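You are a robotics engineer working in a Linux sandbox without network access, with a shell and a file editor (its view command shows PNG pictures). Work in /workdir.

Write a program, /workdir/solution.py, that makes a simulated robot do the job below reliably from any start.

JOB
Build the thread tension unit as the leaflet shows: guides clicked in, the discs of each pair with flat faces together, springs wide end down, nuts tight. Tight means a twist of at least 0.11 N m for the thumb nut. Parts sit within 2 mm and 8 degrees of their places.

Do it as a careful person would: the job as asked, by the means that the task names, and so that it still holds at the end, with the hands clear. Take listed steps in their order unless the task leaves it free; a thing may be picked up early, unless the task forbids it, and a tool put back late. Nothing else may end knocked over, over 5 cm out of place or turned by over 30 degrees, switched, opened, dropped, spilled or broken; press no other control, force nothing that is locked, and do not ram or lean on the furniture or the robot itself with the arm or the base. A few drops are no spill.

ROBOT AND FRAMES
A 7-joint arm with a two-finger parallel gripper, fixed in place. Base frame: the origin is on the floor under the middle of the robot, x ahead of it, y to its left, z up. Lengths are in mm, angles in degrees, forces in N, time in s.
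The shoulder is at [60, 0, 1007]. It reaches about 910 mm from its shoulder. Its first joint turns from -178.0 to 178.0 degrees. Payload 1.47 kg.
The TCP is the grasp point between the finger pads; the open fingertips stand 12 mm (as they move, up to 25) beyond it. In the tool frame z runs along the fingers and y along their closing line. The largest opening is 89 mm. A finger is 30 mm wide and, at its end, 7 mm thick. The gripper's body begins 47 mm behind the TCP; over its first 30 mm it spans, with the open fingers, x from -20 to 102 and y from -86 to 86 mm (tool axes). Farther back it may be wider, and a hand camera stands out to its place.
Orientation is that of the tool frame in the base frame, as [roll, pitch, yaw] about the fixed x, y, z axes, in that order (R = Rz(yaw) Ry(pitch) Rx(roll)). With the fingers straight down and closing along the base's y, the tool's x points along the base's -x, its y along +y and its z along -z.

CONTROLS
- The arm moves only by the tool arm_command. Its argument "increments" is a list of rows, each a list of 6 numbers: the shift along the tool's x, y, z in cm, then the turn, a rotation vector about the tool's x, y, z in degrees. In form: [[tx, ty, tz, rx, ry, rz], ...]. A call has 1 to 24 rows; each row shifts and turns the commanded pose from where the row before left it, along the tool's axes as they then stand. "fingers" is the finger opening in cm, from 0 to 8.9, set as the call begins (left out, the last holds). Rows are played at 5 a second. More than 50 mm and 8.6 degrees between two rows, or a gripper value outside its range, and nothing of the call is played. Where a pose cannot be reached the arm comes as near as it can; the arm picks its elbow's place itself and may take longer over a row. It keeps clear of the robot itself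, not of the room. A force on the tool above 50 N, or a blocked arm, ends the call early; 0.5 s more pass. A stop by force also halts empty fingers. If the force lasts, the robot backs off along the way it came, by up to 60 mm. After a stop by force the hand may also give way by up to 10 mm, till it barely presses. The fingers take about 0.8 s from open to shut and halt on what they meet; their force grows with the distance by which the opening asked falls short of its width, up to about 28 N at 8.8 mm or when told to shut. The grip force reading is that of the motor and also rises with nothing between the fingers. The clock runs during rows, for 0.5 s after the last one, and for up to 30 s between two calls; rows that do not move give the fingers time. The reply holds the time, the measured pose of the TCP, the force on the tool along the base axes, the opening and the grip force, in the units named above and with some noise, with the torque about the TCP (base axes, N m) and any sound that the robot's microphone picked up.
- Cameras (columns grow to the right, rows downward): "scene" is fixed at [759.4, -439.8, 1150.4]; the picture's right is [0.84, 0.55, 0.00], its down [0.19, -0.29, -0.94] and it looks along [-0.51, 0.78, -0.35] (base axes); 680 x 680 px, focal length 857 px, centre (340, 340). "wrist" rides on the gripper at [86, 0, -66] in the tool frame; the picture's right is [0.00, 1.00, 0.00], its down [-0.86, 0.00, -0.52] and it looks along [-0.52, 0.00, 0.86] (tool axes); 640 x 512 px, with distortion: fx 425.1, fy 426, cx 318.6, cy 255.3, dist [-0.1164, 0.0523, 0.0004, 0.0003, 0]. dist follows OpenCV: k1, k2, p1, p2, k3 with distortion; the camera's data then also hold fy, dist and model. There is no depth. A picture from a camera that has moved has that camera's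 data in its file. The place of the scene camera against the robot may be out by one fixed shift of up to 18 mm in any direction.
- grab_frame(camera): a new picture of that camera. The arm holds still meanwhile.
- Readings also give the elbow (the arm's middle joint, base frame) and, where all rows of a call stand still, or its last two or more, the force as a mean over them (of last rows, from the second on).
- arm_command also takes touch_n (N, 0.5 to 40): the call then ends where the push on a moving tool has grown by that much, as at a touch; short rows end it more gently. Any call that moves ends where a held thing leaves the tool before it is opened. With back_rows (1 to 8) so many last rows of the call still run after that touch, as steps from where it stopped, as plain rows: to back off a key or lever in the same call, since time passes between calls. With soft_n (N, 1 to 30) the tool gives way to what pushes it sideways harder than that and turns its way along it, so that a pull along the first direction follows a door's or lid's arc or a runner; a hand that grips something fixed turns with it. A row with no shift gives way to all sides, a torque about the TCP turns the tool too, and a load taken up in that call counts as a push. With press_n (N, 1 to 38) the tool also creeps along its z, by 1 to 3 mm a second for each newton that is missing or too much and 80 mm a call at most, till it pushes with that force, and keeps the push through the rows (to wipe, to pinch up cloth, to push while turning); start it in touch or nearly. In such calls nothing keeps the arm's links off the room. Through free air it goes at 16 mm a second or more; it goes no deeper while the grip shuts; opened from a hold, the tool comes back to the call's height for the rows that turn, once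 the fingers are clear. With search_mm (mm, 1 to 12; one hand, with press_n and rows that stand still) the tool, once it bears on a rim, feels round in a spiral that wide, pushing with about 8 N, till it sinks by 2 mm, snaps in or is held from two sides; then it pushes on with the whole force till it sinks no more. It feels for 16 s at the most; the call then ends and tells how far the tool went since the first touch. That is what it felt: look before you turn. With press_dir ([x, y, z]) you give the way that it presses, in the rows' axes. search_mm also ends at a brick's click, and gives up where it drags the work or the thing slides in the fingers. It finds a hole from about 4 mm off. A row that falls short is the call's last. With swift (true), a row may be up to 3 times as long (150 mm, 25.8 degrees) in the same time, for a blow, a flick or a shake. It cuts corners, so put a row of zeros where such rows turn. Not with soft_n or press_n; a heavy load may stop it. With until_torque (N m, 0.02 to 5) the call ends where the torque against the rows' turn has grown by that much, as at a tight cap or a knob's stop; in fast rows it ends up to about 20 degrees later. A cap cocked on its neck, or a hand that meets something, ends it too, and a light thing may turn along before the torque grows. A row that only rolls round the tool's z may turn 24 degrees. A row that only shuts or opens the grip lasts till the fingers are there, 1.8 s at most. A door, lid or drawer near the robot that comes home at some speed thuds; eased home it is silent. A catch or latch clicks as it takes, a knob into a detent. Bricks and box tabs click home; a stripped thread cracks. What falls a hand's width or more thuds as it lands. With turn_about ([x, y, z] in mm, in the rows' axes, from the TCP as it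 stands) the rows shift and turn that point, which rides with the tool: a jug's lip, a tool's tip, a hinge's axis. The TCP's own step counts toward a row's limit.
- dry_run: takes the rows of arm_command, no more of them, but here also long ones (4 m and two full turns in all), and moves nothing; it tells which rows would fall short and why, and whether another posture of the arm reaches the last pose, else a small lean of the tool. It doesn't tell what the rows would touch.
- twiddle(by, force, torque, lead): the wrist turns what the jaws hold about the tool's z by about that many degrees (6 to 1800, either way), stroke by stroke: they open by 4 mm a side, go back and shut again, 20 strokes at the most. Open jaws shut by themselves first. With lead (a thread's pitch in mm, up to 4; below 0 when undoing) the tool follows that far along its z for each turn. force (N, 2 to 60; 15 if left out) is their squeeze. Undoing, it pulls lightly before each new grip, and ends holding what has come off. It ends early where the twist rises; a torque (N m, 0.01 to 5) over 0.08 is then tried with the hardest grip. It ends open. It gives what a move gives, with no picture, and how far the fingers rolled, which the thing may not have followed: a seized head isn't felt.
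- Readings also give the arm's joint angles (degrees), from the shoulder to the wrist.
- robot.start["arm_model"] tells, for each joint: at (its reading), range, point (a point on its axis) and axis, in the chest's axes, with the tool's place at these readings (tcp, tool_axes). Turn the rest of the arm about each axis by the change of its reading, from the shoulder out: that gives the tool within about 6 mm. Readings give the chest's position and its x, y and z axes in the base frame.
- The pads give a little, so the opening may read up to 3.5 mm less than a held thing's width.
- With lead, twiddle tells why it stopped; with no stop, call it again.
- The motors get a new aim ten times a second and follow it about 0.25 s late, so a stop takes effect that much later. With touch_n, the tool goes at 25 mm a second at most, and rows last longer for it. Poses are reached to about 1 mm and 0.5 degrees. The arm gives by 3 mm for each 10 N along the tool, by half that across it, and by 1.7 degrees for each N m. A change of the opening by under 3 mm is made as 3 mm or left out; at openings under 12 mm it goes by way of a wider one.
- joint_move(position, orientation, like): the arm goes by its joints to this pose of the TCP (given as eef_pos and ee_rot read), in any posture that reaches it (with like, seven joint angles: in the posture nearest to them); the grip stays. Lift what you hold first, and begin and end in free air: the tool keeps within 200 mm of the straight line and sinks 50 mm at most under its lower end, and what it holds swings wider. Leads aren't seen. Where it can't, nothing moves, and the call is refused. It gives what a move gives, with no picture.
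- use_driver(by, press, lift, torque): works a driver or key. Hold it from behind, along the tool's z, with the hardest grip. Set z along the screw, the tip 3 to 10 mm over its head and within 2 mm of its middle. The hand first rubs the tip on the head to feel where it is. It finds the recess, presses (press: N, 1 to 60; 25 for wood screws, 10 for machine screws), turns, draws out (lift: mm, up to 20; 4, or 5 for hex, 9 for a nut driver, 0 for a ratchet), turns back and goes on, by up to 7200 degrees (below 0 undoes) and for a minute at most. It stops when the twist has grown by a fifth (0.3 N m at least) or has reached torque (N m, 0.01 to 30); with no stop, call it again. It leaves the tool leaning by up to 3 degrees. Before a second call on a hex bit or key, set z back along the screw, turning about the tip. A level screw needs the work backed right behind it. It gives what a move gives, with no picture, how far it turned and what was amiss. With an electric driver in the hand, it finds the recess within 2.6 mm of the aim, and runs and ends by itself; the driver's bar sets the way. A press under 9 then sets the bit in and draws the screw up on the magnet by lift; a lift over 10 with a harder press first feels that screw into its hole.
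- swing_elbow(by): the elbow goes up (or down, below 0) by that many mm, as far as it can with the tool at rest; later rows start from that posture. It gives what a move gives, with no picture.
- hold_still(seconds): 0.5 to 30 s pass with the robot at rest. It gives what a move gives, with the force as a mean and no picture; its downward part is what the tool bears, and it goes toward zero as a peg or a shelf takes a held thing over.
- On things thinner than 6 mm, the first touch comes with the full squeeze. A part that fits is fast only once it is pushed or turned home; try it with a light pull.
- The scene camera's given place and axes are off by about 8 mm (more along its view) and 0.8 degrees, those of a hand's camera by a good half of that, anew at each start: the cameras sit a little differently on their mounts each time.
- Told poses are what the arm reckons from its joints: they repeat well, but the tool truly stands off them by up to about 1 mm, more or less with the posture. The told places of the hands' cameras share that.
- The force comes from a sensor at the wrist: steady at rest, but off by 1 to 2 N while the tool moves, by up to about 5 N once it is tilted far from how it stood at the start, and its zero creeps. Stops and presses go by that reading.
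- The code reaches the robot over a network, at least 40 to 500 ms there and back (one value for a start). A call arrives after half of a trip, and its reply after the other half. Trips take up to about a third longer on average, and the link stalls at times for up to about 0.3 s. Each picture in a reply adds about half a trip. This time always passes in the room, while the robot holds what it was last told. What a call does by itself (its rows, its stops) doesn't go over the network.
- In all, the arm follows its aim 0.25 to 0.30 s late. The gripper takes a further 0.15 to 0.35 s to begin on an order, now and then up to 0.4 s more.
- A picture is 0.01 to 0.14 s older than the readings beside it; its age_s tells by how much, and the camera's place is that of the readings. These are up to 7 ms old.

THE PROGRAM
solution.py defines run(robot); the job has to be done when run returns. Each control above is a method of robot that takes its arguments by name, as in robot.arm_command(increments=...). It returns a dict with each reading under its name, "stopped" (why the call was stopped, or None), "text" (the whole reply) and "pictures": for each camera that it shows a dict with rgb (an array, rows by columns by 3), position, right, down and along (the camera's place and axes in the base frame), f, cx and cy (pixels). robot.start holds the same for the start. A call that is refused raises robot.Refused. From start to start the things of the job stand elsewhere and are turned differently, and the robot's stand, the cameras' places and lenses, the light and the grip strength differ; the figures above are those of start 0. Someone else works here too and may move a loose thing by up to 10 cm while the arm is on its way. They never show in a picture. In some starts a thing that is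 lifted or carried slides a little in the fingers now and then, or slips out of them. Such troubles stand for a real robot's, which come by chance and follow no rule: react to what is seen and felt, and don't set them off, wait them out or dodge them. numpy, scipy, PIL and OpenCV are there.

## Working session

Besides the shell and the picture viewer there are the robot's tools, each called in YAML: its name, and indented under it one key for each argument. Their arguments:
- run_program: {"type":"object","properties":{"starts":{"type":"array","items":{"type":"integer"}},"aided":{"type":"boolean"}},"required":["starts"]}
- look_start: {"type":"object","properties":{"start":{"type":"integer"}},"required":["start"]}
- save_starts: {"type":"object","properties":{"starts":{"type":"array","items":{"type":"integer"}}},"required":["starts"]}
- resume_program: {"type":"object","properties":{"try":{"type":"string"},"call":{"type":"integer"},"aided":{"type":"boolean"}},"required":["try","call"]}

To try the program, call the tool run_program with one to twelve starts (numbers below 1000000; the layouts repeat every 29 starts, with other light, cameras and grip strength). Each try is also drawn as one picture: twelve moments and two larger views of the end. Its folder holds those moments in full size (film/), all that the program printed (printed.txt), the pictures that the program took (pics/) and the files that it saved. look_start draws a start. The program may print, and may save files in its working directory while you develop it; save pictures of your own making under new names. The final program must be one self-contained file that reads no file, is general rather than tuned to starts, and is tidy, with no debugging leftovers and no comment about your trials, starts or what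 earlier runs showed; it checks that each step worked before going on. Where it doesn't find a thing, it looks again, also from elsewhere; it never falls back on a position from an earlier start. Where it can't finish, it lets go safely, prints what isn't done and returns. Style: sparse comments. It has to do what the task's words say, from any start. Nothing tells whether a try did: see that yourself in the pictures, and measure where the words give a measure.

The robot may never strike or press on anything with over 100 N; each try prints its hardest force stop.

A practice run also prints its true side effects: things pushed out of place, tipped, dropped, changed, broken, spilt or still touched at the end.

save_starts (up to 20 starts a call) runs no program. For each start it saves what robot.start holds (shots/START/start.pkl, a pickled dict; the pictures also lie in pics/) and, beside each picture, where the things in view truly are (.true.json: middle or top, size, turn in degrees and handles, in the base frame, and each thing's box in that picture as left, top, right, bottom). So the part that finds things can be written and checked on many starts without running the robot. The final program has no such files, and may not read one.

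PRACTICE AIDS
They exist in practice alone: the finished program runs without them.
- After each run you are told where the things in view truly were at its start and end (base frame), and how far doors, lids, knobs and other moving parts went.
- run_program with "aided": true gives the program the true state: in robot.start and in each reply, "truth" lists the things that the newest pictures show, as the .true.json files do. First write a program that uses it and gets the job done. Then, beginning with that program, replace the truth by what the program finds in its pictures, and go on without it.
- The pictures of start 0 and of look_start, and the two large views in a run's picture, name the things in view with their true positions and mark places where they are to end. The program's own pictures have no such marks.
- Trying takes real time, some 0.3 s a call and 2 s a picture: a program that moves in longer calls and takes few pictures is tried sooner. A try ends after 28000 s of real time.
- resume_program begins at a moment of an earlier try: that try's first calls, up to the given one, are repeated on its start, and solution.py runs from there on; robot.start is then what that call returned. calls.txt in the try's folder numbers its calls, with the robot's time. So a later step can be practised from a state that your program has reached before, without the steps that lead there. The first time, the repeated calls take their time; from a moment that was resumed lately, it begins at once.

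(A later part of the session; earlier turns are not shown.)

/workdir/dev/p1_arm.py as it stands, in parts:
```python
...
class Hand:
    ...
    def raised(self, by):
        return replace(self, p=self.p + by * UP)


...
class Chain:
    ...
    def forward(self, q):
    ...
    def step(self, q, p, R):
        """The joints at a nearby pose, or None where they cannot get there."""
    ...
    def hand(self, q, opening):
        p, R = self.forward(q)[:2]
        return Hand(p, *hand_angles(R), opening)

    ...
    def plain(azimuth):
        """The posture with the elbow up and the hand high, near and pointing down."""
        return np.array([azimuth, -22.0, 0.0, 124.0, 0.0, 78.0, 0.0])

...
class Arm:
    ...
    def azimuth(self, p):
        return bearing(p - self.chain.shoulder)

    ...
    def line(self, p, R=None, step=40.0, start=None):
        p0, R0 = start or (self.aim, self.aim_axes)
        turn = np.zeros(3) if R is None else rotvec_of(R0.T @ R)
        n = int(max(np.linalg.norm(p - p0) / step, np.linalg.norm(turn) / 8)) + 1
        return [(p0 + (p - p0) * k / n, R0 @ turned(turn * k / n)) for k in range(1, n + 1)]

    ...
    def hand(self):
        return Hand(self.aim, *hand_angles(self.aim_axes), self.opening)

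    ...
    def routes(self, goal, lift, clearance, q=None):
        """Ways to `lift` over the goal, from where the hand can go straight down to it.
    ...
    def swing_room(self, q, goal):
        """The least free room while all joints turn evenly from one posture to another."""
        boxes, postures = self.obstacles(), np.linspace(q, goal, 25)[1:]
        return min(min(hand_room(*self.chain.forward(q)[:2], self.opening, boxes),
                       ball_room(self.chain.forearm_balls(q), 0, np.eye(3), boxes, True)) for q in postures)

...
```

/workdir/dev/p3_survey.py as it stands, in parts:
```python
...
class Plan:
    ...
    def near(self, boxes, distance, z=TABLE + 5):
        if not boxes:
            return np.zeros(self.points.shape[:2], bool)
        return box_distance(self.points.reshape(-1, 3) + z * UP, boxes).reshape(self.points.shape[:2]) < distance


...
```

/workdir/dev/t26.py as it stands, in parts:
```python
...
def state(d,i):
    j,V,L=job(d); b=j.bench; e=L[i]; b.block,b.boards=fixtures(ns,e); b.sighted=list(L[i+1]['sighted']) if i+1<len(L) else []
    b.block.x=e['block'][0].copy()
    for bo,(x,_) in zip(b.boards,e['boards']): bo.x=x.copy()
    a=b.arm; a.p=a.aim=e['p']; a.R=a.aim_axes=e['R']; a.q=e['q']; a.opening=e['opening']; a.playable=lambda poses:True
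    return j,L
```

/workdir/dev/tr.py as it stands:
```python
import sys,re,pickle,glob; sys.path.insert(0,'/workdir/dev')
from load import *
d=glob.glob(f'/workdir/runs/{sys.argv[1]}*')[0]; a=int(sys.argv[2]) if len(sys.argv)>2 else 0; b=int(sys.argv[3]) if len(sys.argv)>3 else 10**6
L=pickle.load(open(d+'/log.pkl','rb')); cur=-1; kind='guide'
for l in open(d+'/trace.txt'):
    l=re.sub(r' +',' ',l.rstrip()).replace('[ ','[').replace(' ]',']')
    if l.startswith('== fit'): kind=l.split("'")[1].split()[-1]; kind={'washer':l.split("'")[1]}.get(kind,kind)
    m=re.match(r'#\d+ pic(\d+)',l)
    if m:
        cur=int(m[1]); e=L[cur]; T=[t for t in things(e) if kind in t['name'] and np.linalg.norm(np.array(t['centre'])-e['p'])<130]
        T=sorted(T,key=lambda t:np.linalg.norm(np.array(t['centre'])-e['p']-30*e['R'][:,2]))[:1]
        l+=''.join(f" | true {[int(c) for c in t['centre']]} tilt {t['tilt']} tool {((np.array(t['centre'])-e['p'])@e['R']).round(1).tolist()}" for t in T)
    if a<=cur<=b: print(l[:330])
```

run_program:
  starts: [53,58,59,60,61,62,65,66]

```text
start 53: the program ran to its end; ended at 972 s after 453 calls; force stops 0; side effects: none; picture: runs/029_start53/film.png
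truly, at the start (base frame, mm): tension block middle [517.0, 86.0, 780.0], turned 130.0 degrees; felt washer middle [579.0, 344.0, 763.0], turned 98.0 degrees; tension disc middle [527.0, 281.0, 760.0], turned 98.0 degrees; tension disc middle [512.0, 390.0, 763.0], turned 98.0 degrees; brass collar middle [586.0, 289.0, 763.0], turned 98.0 degrees; cone spring middle [534.0, 227.0, 768.0], turned 98.0 degrees; stop washer middle [572.0, 398.0, 763.0], turned 98.0 degrees; felt washer middle [585.0, -137.0, 763.0], turned 90.0 degrees; tension disc middle [645.0, -82.0, 760.0], turned 90.0 degrees; tension disc middle [646.0, -192.0, 763.0], turned 90.0 degrees; brass collar middle [585.0, -82.0, 763.0], turned 90.0 degrees; cone spring middle [586.0, -192.0, 768.0], turned 90.0 degrees; stop washer middle [586.0, -247.0, 763.0], turned 90.0 degrees; thumb nut middle [520.0, 336.0, 768.0], turned 98.0 degrees; thread guide middle [643.0, 33.0, 747.0], turned -115.0 degrees; thumb nut middle [645.0, -137.0, 768.0], turned 90.0 degrees
truly, at the end (base frame, mm): tension block middle [517.0, 85.0, 780.0], turned 130.0 degrees; tension disc middle [536.0, 61.0, 780.0], turned 25.0 degrees; tension disc middle [535.0, 60.0, 785.0], turned 27.0 degrees; brass collar middle [536.0, 61.0, 787.0], turned 113.0 degrees; cone spring middle [536.0, 60.0, 797.0], turned 113.0 degrees; stop washer middle [535.0, 60.0, 806.0], turned 73.0 degrees; tension disc middle [495.0, 108.0, 780.0], turned 120.0 degrees; tension disc middle [495.0, 108.0, 785.0], turned 100.0 degrees; brass collar middle [495.0, 108.0, 787.0], turned 123.0 degrees; cone spring middle [495.0, 108.0, 797.0], turned 145.0 degrees; stop washer middle [496.0, 107.0, 806.0], turned 125.0 degrees; thumb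 nut middle [535.0, 60.0, 815.0], turned 63.0 degrees; thread guide middle [559.0, 32.0, 781.0], turned -68.0 degrees; thumb nut middle [495.0, 108.0, 815.0], turned 154.0 degrees; thread guide middle [472.0, 136.0, 781.0], turned 16.0 degrees; tension unit leaflet middle [785.0, 77.0, 885.0], turned -97.0 degrees

start 58: the program ran to its end; ended at 875 s after 411 calls; force stops 0; side effects: none; picture: runs/029_start58/film.png
truly, at the start (base frame, mm): tension block middle [349.0, 209.0, 780.0], turned 39.0 degrees; felt washer middle [153.0, 460.0, 763.0], turned 141.0 degrees; tension disc middle [158.0, 379.0, 760.0], turned 141.0 degrees; tension disc middle [73.0, 449.0, 763.0], turned 141.0 degrees; brass collar middle [196.0, 426.0, 763.0], turned 141.0 degrees; cone spring middle [201.0, 344.0, 768.0], turned 141.0 degrees; stop washer middle [111.0, 495.0, 763.0], turned 141.0 degrees; felt washer middle [526.0, 127.0, 763.0], turned 141.0 degrees; tension disc middle [521.0, 208.0, 760.0], turned 141.0 degrees; tension disc middle [606.0, 138.0, 763.0], turned 141.0 degrees; brass collar middle [483.0, 161.0, 763.0], turned 141.0 degrees; cone spring middle [568.0, 92.0, 768.0], turned 141.0 degrees; stop washer middle [611.0, 57.0, 763.0], turned 141.0 degrees; thumb nut middle [116.0, 414.0, 768.0], turned 141.0 degrees; thread guide middle [283.0, 307.0, 747.0], turned -69.0 degrees; thumb nut middle [564.0, 173.0, 768.0], turned 141.0 degrees
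truly, at the end (base frame, mm): tension block middle [349.0, 209.0, 780.0], turned 39.0 degrees; tension disc middle [372.0, 230.0, 780.0], turned 99.0 degrees; tension disc middle [372.0, 230.0, 785.0], turned 100.0 degrees; brass collar middle [372.0, 230.0, 787.0], turned 102.0 degrees; cone spring middle [371.0, 229.0, 797.0], turned 111.0 degrees; stop washer middle [371.0, 230.0, 806.0], turned 107.0 degrees; tension disc middle [324.0, 190.0, 780.0], turned 160.0 degrees; tension disc middle [324.0, 191.0, 785.0], turned 160.0 degrees; brass collar middle [324.0, 191.0, 787.0], turned 145.0 degrees; cone spring middle [324.0, 190.0, 797.0], turned 148.0 degrees; stop washer middle [324.0, 190.0, 806.0], turned 152.0 degrees; thumb nut middle [372.0, 230.0, 815.0], turned 94.0 degrees; thread guide middle [400.0, 253.0, 781.0], turned 30.0 degrees; thumb nut middle [324.0, 191.0, 815.0], turned 151.0 degrees; thread guide middle [295.0, 167.0, 781.0], turned -15.0 degrees; peg board middle [566.0, 132.0, 754.0], turned -39.0 degrees

start 59: the program ran to its end; ended at 905 s after 419 calls; force stops 0; side effects: none; picture: runs/029_start59/film.png
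truly, at the start (base frame, mm): tension block middle [422.0, 112.0, 780.0], turned -50.0 degrees; felt washer middle [85.0, 587.0, 763.0], turned 166.0 degrees; tension disc middle [123.0, 515.0, 760.0], turned 166.0 degrees; tension disc middle [17.0, 542.0, 763.0], turned 166.0 degrees; brass collar middle [138.0, 574.0, 763.0], turned 166.0 degrees; cone spring middle [177.0, 502.0, 768.0], turned 166.0 degrees; stop washer middle [31.0, 600.0, 763.0], turned 166.0 degrees; felt washer middle [426.0, 234.0, 763.0], turned 138.0 degrees; tension disc middle [425.0, 315.0, 760.0], turned 138.0 degrees; tension disc middle [507.0, 242.0, 763.0], turned 138.0 degrees; brass collar middle [385.0, 270.0, 763.0], turned 138.0 degrees; cone spring middle [467.0, 197.0, 768.0], turned 138.0 degrees; stop washer middle [509.0, 161.0, 763.0], turned 138.0 degrees; thumb nut middle [70.0, 529.0, 768.0], turned 166.0 degrees; thread guide middle [308.0, 473.0, 747.0], turned 134.0 degrees; thumb nut middle [466.0, 278.0, 768.0], turned 138.0 degrees
truly, at the end (base frame, mm): tension block middle [421.0, 112.0, 780.0], turned -50.0 degrees; tension disc middle [403.0, 137.0, 780.0], turned 55.0 degrees; tension disc middle [403.0, 138.0, 785.0], turned 25.0 degrees; brass collar middle [403.0, 138.0, 787.0], turned 130.0 degrees; cone spring middle [403.0, 137.0, 797.0], turned 130.0 degrees; tension disc middle [443.0, 90.0, 780.0], turned 57.0 degrees; tension disc middle [443.0, 90.0, 785.0], turned 84.0 degrees; brass collar middle [443.0, 90.0, 787.0], turned 129.0 degrees; cone spring middle [443.0, 90.0, 797.0], turned 145.0 degrees; stop washer middle [443.0, 90.0, 806.0], turned 125.0 degrees; thumb nut middle [403.0, 137.0, 815.0], turned 122.0 degrees; thread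 guide middle [467.0, 62.0, 781.0], turned 28.0 degrees; thumb nut middle [443.0, 90.0, 815.0], turned 112.0 degrees; thread guide middle [379.0, 166.0, 781.0], turned 29.0 degrees; peg board middle [467.0, 238.0, 754.0], turned -42.0 degrees; brass type middle [569.0, 57.0, 763.0], turned -45.0 degrees

start 60: the program ran to its end; ended at 919 s after 468 calls; force stops 0; side effects: none; picture: runs/029_start60/film.png
truly, at the start (base frame, mm): tension block middle [521.0, -41.0, 780.0], turned 88.0 degrees; felt washer middle [568.0, 227.0, 763.0], turned 76.0 degrees; tension disc middle [496.0, 189.0, 760.0], turned 76.0 degrees; tension disc middle [523.0, 295.0, 763.0], turned 76.0 degrees; brass collar middle [554.0, 174.0, 763.0], turned 76.0 degrees; cone spring middle [483.0, 135.0, 768.0], turned 76.0 degrees; stop washer middle [581.0, 280.0, 763.0], turned 76.0 degrees; felt washer middle [374.0, -262.0, 763.0], turned 96.0 degrees; tension disc middle [429.0, -201.0, 760.0], turned 96.0 degrees; tension disc middle [439.0, -311.0, 763.0], turned 96.0 degrees; brass collar middle [369.0, -207.0, 763.0], turned 96.0 degrees; cone spring middle [380.0, -317.0, 768.0], turned 96.0 degrees; stop washer middle [385.0, -371.0, 763.0], turned 96.0 degrees; thumb nut middle [510.0, 242.0, 768.0], turned 76.0 degrees; thread guide middle [398.0, 125.0, 747.0], turned 7.0 degrees; thumb nut middle [434.0, -256.0, 768.0], turned 96.0 degrees
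truly, at the end (base frame, mm): tension block middle [521.0, -41.0, 780.0], turned 88.0 degrees; tension disc middle [518.0, -72.0, 780.0], turned -18.0 degrees; tension disc middle [518.0, -71.0, 785.0], turned -47.0 degrees; brass collar middle [518.0, -72.0, 787.0], turned 71.0 degrees; cone spring middle [517.0, -72.0, 797.0], turned 69.0 degrees; stop washer middle [517.0, -72.0, 806.0], turned 61.0 degrees; tension disc middle [521.0, -10.0, 780.0], turned -177.0 degrees; tension disc middle [521.0, -10.0, 785.0], turned -171.0 degrees; brass collar middle [521.0, -10.0, 787.0], turned 110.0 degrees; cone spring middle [521.0, -10.0, 797.0], turned 162.0 degrees; stop washer middle [520.0, -9.0, 806.0], turned 152.0 degrees; thumb nut middle [518.0, -72.0, 815.0], turned 55.0 degrees; thread guide middle [522.0, 27.0, 781.0], turned 31.0 degrees; thumb nut middle [520.0, -10.0, 815.0], turned 108.0 degrees; thread guide middle [516.0, -109.0, 781.0], turned -60.0 degrees; tension unit leaflet middle [726.0, -26.0, 885.0], turned -89.0 degrees

start 61: the program ran to its end; ended at 940 s after 456 calls; force stops 1, the hardest at 55 N; side effects: none; picture: runs/029_start61/film.png
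truly, at the start (base frame, mm): tension block middle [365.0, 261.0, 780.0], turned 86.0 degrees; felt washer middle [259.0, 503.0, 763.0], turned 136.0 degrees; tension disc middle [258.0, 421.0, 760.0], turned 136.0 degrees; tension disc middle [178.0, 497.0, 763.0], turned 136.0 degrees; brass collar middle [299.0, 465.0, 763.0], turned 136.0 degrees; cone spring middle [298.0, 383.0, 768.0], turned 136.0 degrees; stop washer middle [220.0, 541.0, 763.0], turned 136.0 degrees; felt washer middle [471.0, 68.0, 763.0], turned 149.0 degrees; tension disc middle [456.0, 147.0, 760.0], turned 149.0 degrees; tension disc middle [550.0, 90.0, 763.0], turned 149.0 degrees; brass collar middle [424.0, 96.0, 763.0], turned 149.0 degrees; cone spring middle [518.0, 39.0, 768.0], turned 149.0 degrees; stop washer middle [565.0, 10.0, 763.0], turned 149.0 degrees; thumb nut middle [218.0, 459.0, 768.0], turned 136.0 degrees; thread guide middle [177.0, 412.0, 747.0], turned -101.0 degrees; thumb nut middle [503.0, 119.0, 768.0], turned 149.0 degrees
truly, at the end (base frame, mm): tension block middle [364.0, 261.0, 780.0], turned 86.0 degrees; tension disc middle [365.0, 293.0, 780.0], turned 132.0 degrees; tension disc middle [365.0, 292.0, 785.0], turned 126.0 degrees; brass collar middle [364.0, 293.0, 787.0], turned 104.0 degrees; cone spring middle [365.0, 293.0, 797.0], turned 176.0 degrees; tension disc middle [360.0, 230.0, 780.0], turned -168.0 degrees; tension disc middle [360.0, 231.0, 785.0], turned -137.0 degrees; brass collar middle [360.0, 231.0, 787.0], turned 103.0 degrees; cone spring middle [360.0, 231.0, 797.0], turned 157.0 degrees; thumb nut middle [365.0, 292.0, 815.0], turned 102.0 degrees; thread guide middle [367.0, 329.0, 781.0], turned -15.0 degrees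; thumb nut middle [360.0, 231.0, 815.0], turned 104.0 degrees; thread guide middle [358.0, 194.0, 781.0], turned -9.0 degrees; tension unit leaflet middle [503.0, 447.0, 885.0], turned -40.0 degrees; peg board middle [511.0, 79.0, 754.0], turned -31.0 degrees; peg board middle [259.0, 462.0, 754.0], turned -44.0 degrees

start 62: the program ran to its end; ended at 922 s after 447 calls; force stops 0; side effects: none; picture: runs/029_start62/film.png
truly, at the start (base frame, mm): tension block middle [506.0, 78.0, 780.0], turned 154.0 degrees; felt washer middle [556.0, 330.0, 763.0], turned 76.0 degrees; tension disc middle [484.0, 291.0, 760.0], turned 76.0 degrees; tension disc middle [510.0, 398.0, 763.0], turned 76.0 degrees; brass collar middle [542.0, 277.0, 763.0], turned 76.0 degrees; cone spring middle [471.0, 238.0, 768.0], turned 76.0 degrees; stop washer middle [569.0, 384.0, 763.0], turned 76.0 degrees; felt washer middle [425.0, -157.0, 763.0], turned 88.0 degrees; tension disc middle [486.0, -104.0, 760.0], turned 88.0 degrees; tension disc middle [483.0, -214.0, 763.0], turned 88.0 degrees; brass collar middle [426.0, -102.0, 763.0], turned 88.0 degrees; cone spring middle [423.0, -212.0, 768.0], turned 88.0 degrees; stop washer middle [422.0, -267.0, 763.0], turned 88.0 degrees; thumb nut middle [497.0, 344.0, 768.0], turned 76.0 degrees; thread guide middle [378.0, 425.0, 747.0], turned -147.0 degrees; thumb nut middle [485.0, -159.0, 768.0], turned 88.0 degrees
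truly, at the end (base frame, mm): tension block middle [506.0, 78.0, 780.0], turned 154.0 degrees; tension disc middle [533.0, 63.0, 780.0], turned 20.0 degrees; tension disc middle [533.0, 62.0, 785.0], turned 20.0 degrees; brass collar middle [533.0, 63.0, 787.0], turned 37.0 degrees; cone spring middle [533.0, 62.0, 797.0], turned 50.0 degrees; stop washer middle [533.0, 63.0, 806.0], turned 29.0 degrees; tension disc middle [478.0, 90.0, 780.0], turned 81.0 degrees; tension disc middle [478.0, 90.0, 785.0], turned 117.0 degrees; brass collar middle [477.0, 90.0, 787.0], turned 31.0 degrees; cone spring middle [477.0, 89.0, 797.0], turned 80.0 degrees; stop washer middle [477.0, 89.0, 806.0], turned 134.0 degrees; thumb nut middle [533.0, 63.0, 815.0], turned 0.0 degrees; thread guide middle [567.0, 47.0, 781.0], turned 89.0 degrees; thumb nut middle [477.0, 90.0, 815.0], turned 86.0 degrees; thread guide middle [444.0, 106.0, 781.0], turned 90.0 degrees; tension unit leaflet middle [716.0, 130.0, 885.0], turned -94.0 degrees

start 65: the program ran to its end; ended at 1009 s after 467 calls; force stops 0; side effects: none; picture: runs/029_start65/film.png
truly, at the start (base frame, mm): tension block middle [495.0, 251.0, 780.0], turned 43.0 degrees; felt washer middle [213.0, 383.0, 763.0], turned 141.0 degrees; tension disc middle [218.0, 301.0, 760.0], turned 141.0 degrees; tension disc middle [133.0, 370.0, 763.0], turned 141.0 degrees; brass collar middle [256.0, 348.0, 763.0], turned 141.0 degrees; cone spring middle [261.0, 267.0, 768.0], turned 141.0 degrees; stop washer middle [170.0, 417.0, 763.0], turned 141.0 degrees; felt washer middle [594.0, 62.0, 763.0], turned 155.0 degrees; tension disc middle [570.0, 140.0, 760.0], turned 155.0 degrees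; tension disc middle [669.0, 93.0, 763.0], turned 155.0 degrees; brass collar middle [544.0, 86.0, 763.0], turned 155.0 degrees; cone spring middle [644.0, 39.0, 768.0], turned 155.0 degrees; stop washer middle [693.0, 15.0, 763.0], turned 155.0 degrees; thumb nut middle [175.0, 336.0, 768.0], turned 141.0 degrees; thread guide middle [444.0, 323.0, 747.0], turned 97.0 degrees; thumb nut middle [619.0, 117.0, 768.0], turned 155.0 degrees
truly, at the end (base frame, mm): tension block middle [495.0, 251.0, 780.0], turned 43.0 degrees; tension disc middle [471.0, 231.0, 780.0], turned 119.0 degrees; tension disc middle [471.0, 232.0, 785.0], turned 100.0 degrees; brass collar middle [471.0, 231.0, 787.0], turned 131.0 degrees; cone spring middle [472.0, 231.0, 797.0], turned 133.0 degrees; tension disc middle [517.0, 274.0, 780.0], turned 178.0 degrees; tension disc middle [516.0, 273.0, 785.0], turned -167.0 degrees; brass collar middle [517.0, 274.0, 787.0], turned -170.0 degrees; cone spring middle [517.0, 273.0, 797.0], turned -158.0 degrees; stop washer middle [517.0, 273.0, 806.0], turned -161.0 degrees; thumb nut middle [471.0, 231.0, 815.0], turned 108.0 degrees; thread guide middle [544.0, 299.0, 781.0], turned -125.0 degrees; thumb nut middle [517.0, 273.0, 815.0], turned -174.0 degrees; thread guide middle [444.0, 206.0, 781.0], turned 14.0 degrees; tension unit leaflet middle [612.0, 389.0, 885.0], turned -43.0 degrees; peg board middle [631.0, 78.0, 754.0], turned -25.0 degrees

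start 66: the program ran to its end; ended at 930 s after 434 calls; force stops 0; side effects: none; picture: runs/029_start66/film.png
truly, at the start (base frame, mm): tension block middle [437.0, 33.0, 780.0], turned 64.0 degrees; felt washer middle [464.0, 315.0, 763.0], turned 115.0 degrees; tension disc middle [433.0, 240.0, 760.0], turned 115.0 degrees; tension disc middle [387.0, 340.0, 763.0], turned 115.0 degrees; brass collar middle [488.0, 266.0, 763.0], turned 115.0 degrees; cone spring middle [457.0, 190.0, 768.0], turned 115.0 degrees; stop washer middle [441.0, 365.0, 763.0], turned 115.0 degrees; felt washer middle [464.0, -162.0, 763.0], turned 87.0 degrees; tension disc middle [527.0, -111.0, 760.0], turned 87.0 degrees; tension disc middle [521.0, -221.0, 763.0], turned 87.0 degrees; brass collar middle [467.0, -108.0, 763.0], turned 87.0 degrees; cone spring middle [461.0, -217.0, 768.0], turned 87.0 degrees; stop washer middle [458.0, -272.0, 763.0], turned 87.0 degrees; thumb nut middle [410.0, 290.0, 768.0], turned 115.0 degrees; thread guide middle [517.0, 287.0, 751.0], turned 51.0 degrees; thumb nut middle [524.0, -166.0, 768.0], turned 87.0 degrees
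truly, at the end (base frame, mm): tension block middle [436.0, 33.0, 780.0], turned 64.0 degrees; tension disc middle [448.0, 61.0, 780.0], turned 139.0 degrees; tension disc middle [448.0, 62.0, 785.0], turned 109.0 degrees; brass collar middle [448.0, 61.0, 787.0], turned 64.0 degrees; cone spring middle [449.0, 62.0, 797.0], turned 64.0 degrees; stop washer middle [448.0, 62.0, 806.0], turned 109.0 degrees; tension disc middle [422.0, 6.0, 780.0], turned 139.0 degrees; tension disc middle [421.0, 6.0, 785.0], turned 144.0 degrees; brass collar middle [421.0, 6.0, 787.0], turned 64.0 degrees; cone spring middle [421.0, 7.0, 797.0], turned 86.0 degrees; stop washer middle [422.0, 6.0, 806.0], turned 119.0 degrees; thumb nut middle [448.0, 62.0, 815.0], turned 41.0 degrees; thread guide middle [405.0, -27.0, 781.0], turned -1.0 degrees; thumb nut middle [421.0, 6.0, 815.0], turned 38.0 degrees; thread guide middle [464.0, 95.0, 781.0], turned 20.0 degrees; peg board middle [493.0, -192.0, 754.0], turned -93.0 degrees
```

```bash
cd /workdir; python dev/an.py 029 30 | grep -v "fit recognise\|NOTE lay_out\|no clear way" | cut -c1-250; grep -B8 -A8 "limit at" runs/029_start61/trace.txt | cut -c1-200; ls runs/029_start61/film
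```

```text
##### 029_start53
  guide 1 43 | pic14 REFUSED joint_move it found no way there; nothing moved
  guide 1 43 | pic14 REFUSED joint_move it found no way there; nothing moved
  guide 1 43 | pic14 REFUSED joint_move it found no way there; nothing moved
##### 029_start58
##### 029_start59
  guide 1 43 | pic14 REFUSED joint_move it found no way there; nothing moved
##### 029_start60
  guide -1 93 | pic21 REFUSED joint_move it found no way there; nothing moved
##### 029_start61
  guide 1 43 | pic16 REFUSED joint_move it found no way there; nothing moved
  guide 1 43 | pic16 REFUSED joint_move it found no way there; nothing moved
  lower disc 1 198 | pic30 #215 arm {} [364.6, 294.2, 800.4] F [-3.76, -5.44, 18.47] w 38.8 stopped in row 1: the force on the tool passed its limit at 55 N (the readings are from after the stop); the commanded pose is now the 
  brass collar 1 276 | pic43 NOTE does not sit 0.82
##### 029_start62
  guide 1 43 | pic17 fit measure [2.26 2.1] 0.74 90
  felt washer 1 150 | pic23 REFUSED joint_move it found no way there; nothing moved
##### 029_start65
##### 029_start66
  guide -1 72 | pic19 REFUSED joint_move it found no way there; nothing moved
  felt washer 1 126 | pic21 #139 arm {} [448.0, 62.2, 861.0] F [0.15, -0.59, -0.26] w 16.4 {'NOTE width was': 17.6}
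  #204 arm {'touch_n': 5} [258.0, 422.1, 778.0] F [-0.1, -0.6, 0.1] w 39.9  
   held lower disc [-0.53 -0.   17.03] -0.0 30.1
#211 pic30 line_up<set_on_post [365.  293.9 863.5] [71.  0.] w 30.1 t 296 q [-32.   0. -27.]
   fit refit [362.45 261.78  85.86  -0.13] 0.85 162
   fit measure [ 0.81 -0.42] 0.89 56
  #213 arm {'touch_n': 5.5} [364.6, 293.4, 830.5] F [-0.1, -0.3, -0.2] w 30.1  
   lowered [364.86 293.2  839.4 ] 8.9
  #214 arm {'touch_n': 6} [365.0, 293.9, 801.0] F [-2.1, -2.9, 8.7] w 30.1  
  #215 arm {} [364.6, 294.2, 800.4] F [-3.76, -5.44, 18.47] w 38.8 stopped in row 1: the force on the tool passed its limit at 55 N (the readings are from after the stop); the commanded pose is now th
#217 pic31 see_home<finish [364.8 293.6 865.6] [71.  0.] w 28.7 t 307 q [-36.  -0. -27.]
   fit sits [-0.15 -0.03  0.14] 0.81 75
== fit ['lower disc', -1] call 217
#221 pic32 take_from_peg<fetch [456.3 147.7 813.2] [29.  0.] w 39.5 t 311 q [-47.  11. -17.]
   fit refit [511.31  79.81 148.67   0.56] 0.82 290
  #223 arm {'touch_n': 5} [456.5, 148.0, 778.0] F [-0.2, 0.0, 0.0] w 39.5  
   held lower disc [ 0.1  -0.   17.04] -0.0 30.1
#230 pic33 line_up<set_on_post [360.3 230.5 863.9] [71.  0.] w 30.1 t 322 q [-41. -10. -26.]
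00_0s.png
01_35s.png
02_66s.png
03_101s.png
04_149s.png
05_186s.png
06_260s.png
07_324s.png
08_450s.png
09_652s.png
10_751s.png
11_940s.png
```

View /workdir/runs/029_start61/film.png

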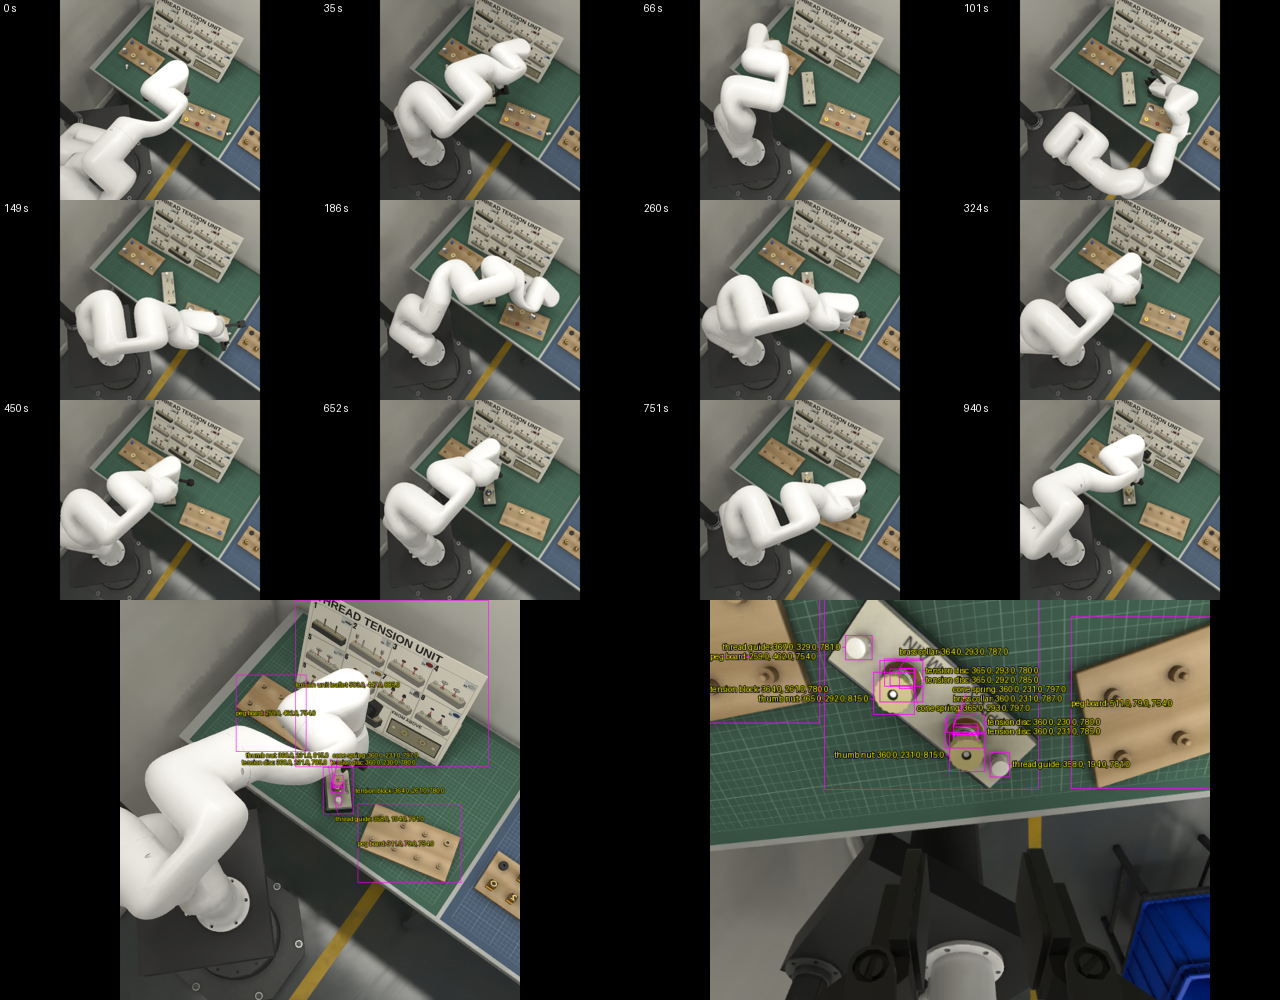

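```bash
cd /workdir && python dev/tr.py 029_start53 14 15 | cut -c1-170 | head -20; python - <<'E'
import sys; sys.path.insert(0,'dev')
from t26 import *
from dataclasses import replace
from itertools import islice
j,L=state('runs/029_start53',14); a=j.bench.arm; print(a.q,a.p)
a.q=a.q.copy()
for p,R in a.line(a.aim+np.array([0,0,5.])): a.q=a.chain.step(a.q,p,R)
a.aim=a.aim+[0,0,5]
here,own=a.hand,a.azimuth(a.aim); plain=a.chain.plain(own); near=a.chain.hand(plain,None)
for s in [replace(here,p=near.p),near]+[here.raised(z-here.p[2]) for z in (1000,950,900,860)]:
    for legs,q in islice(a.routes(replace(s,opening=None),0,20),2):
        P=np.array([a.chain.forward(x)[0] for x in np.linspace(q,plain,25)]); print(s.p,q.round(),round(a.swing_room(q,plain)),'sink',round(min(P[0,2],P[-1,2])-P[:,2].min()),'min reach',np.linalg.norm((P-a.chain.shoulder)[:,:2],axis=1).min().round())
E
```

```text
#51 pic14 take_loose<fetch [514.3 -67.8 798.8] [-67. 50.] w 25.6 t 71 q [109. -12. 100.]
 fit take_loose [523.2 -86.95 113.59 0.] 0.86 153
 #53 arm {'touch_n': 4} [514.8, -67.7, 768.9] F [0.1, -0.3, -0.3] w 25.6
 held guide [-3.4 -0. 30.15] -39.9 14.0
 REFUSED joint_move it found no way there; nothing moved
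 REFUSED joint_move it found no way there; nothing moved
 REFUSED joint_move it found no way there; nothing moved
#61 pic15 line_up<set_in_hole [492.7 141.5 838.9] [15. -40.] w 14.0 t 89 q [122. 34. -22.]
 fit refit [515.7 84.28 130.22 0.47] 0.95 133
 fit measure [0.46 1.49] 0.84 95
 #65 arm {'touch_n': 4} [492.6, 142.0, 808.8] F [-0.6, -0.3, -0.3] w 14.0 TOUCH
 #67 arm {'touch_n': 4} [492.9, 141.6, 806.2] F [-0.1, -0.1, -0.2] w 14.0
 lowered [492.98 141.88 809.02] 2.8
 #72 joint_move [19. -22. -0. 124. -0. 78. 0.]
 #76 arm {'touch_n': 4} [472.2, 135.7, 818.5] F [0.1, 0.0, -0.2] w 0.0 TOUCH
 top 1.2
 #77 arm {'press_n': 15} [472.5, 135.8, 817.2] F [-5.31, -0.98, 13.53] w 0.0 {'heard': 'snap'}
 #79 arm {'touch_n': 4} [472.2, 135.7, 817.3] F [-0.3, 0.0, 0.3] w 0.0 TOUCH
== fit ['guide', -1] call 80
[-98.1 -51.3 108.7 143.9 -11.7  12.   99.5] [514.3 -67.8 798.8]
[ 421.99  -53.89 1056.04] [-43. -53.  48. 148. -10.  50.  71.] 89 sink 0 min reach 364.0
[ 421.99  -53.89 1056.04] [-43. -53.  48. 148. -10.  50.  71.] 89 sink 0 min reach 364.0
[ 421.99  -53.89 1056.04] [-23. -23.  12. 124.   5.  78.  -5.] 184 sink 0 min reach 366.0
[ 421.99  -53.89 1056.04] [-24. -23.  13. 124.   5.  78.  -5.] 184 sink 0 min reach 366.0
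[ 514.3  -67.8 1000. ] [-68. -39.  70. 139. -16.  37.  81.] 114 sink 0 min reach 366.0
[ 514.3  -67.8 1000. ] [-68. -39.  70. 139. -16.  37.  81.] 114 sink 0 min reach 366.0
[514.3 -67.8 950. ] [-75. -40.  78. 142. -16.  31.  86.] 104 sink 0 min reach 366.0
[514.3 -67.8 950. ] [-75. -40.  78. 142. -16.  31.  86.] 105 sink 0 min reach 366.0
[514.3 -67.8 900. ] [-83. -42.  88. 144. -15.  24.  90.] 103 sink 0 min reach 366.0
[514.3 -67.8 900. ] [-83. -42.  88. 144. -15.  24.  91.] 102 sink 0 min reach 366.0
[514.3 -67.8 860. ] [-89. -45.  97. 145. -14.  19.  94.] 89 sink 0 min reach 366.0
[514.3 -67.8 860. ] [-89. -45.  97. 145. -15.  19.  95.] 89 sink 0 min reach 366.0
```

```bash
cd /workdir && ls dev && wc -l dev/p*.py && grep -n "tips" dev/p*.py
```

```text
an.py
an2.py
bak5
base.py
dbg.py
ed.py
leaf.png
lint.py
load.py
m1.png
m2.png
mk.sh
mont.py
mount0.pkl
o0.png
o1.png
o10.png
o11.png
o2.png
o3.png
o4.png
o5.png
o6.png
o7.png
o8.png
o9.png
old
p0.png
p1.png
p10.png
p11.png
p1_arm.py
p2.png
p2_see.py
p3.png
p3_survey.py
p4.png
p4_things.py
p5.png
p5_bench.py
p6.png
p6_job.py
p7.png
p8.png
p9.png
q0.png
q1.png
q2.png
q3.png
q4.png
q5.png
q6.png
q7.png
q8.png
q9.png
t1.py
t10.py
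t11.py
t12.py
t13.py
t2.py
t20.py
t21.py
t22.py
t23.py
t24.py
t25.py
t26.py
t27.py
t28.py
t29.py
t3.py
t30.py
t31.py
t32.py
t4.py
t40.py
t41.py
t42.py
t43.py
t44.py
t45.py
t5.py
t6.py
t7.py
t8.py
t9.py
tr.py
vis.py
x_drop.py
x_guide.py
x_peek.py
x_slip.py
x_survey.py
x_wig.py
  419 dev/p1_arm.py
  217 dev/p2_see.py
  130 dev/p3_survey.py
  353 dev/p4_things.py
  226 dev/p5_bench.py
  342 dev/p6_job.py
 1687 total
dev/p1_arm.py:81:    """How far the fingertips stand beyond the TCP; they swing on 55 mm links."""
dev/p4_things.py:10:    which it can lie loose. grip: how far the fingertips reach past its foot. peg: its foot over the table while it
dev/p4_things.py:11:    is on its peg. seat: its foot over the block's plate. tips: how near the plate the fingertips may come.
dev/p4_things.py:22:    tips: float = 1.5
dev/p4_things.py:35:UPPER = Kind('upper disc', 30, 5, ((3.2, 14.8), (4.8, 15)), (0, 1.4), (90, -90), grip=7.0, seat=7.2, tips=5.5)
dev/p4_things.py:36:COLLAR = Kind('brass collar', 18.6, 5, ((0.2, 9.3), (4.9, 9.1)), (0.2, 4.9), seat=9.2, tips=14.0)
dev/p4_things.py:37:SPRING = Kind('cone spring', 20, 15, ((1.3, 9.4), (15, 5.8)), rests=(90, -14), seat=14.2, tips=14.0)
dev/p4_things.py:38:STOP = Kind('stop washer', 18, 4, ((0, 8.8), (3.6, 8.8)), (0, 3.6), seat=29.0, tips=23.0)
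dev/p4_things.py:40:           grip=4.0, seat=33.0, tips=20.0)
dev/p4_things.py:272:        """How far the fingertips reach down past the part's middle."""
dev/p4_things.py:303:    turn is the hand's yaw against the part's heading, and gap the room under the fingertips.
dev/p4_things.py:314:        """How far the spot lies behind the fingertips."""
dev/p4_things.py:316:        over_tips = part.along(self.height)[2] - part.floor - self.gap
dev/p4_things.py:317:        return (over_tips - (15 * np.sign(self.tilt) + self.across) * sine) / cosine
dev/p6_job.py:185:            return PLATE + max(kind.seat + 2, kind.tips + held.overhang(held.tilt) - kind.height / 2)
dev/p6_job.py:205:        """Feels with the fingertips how much higher than this point a part stands; None if there is none."""
```

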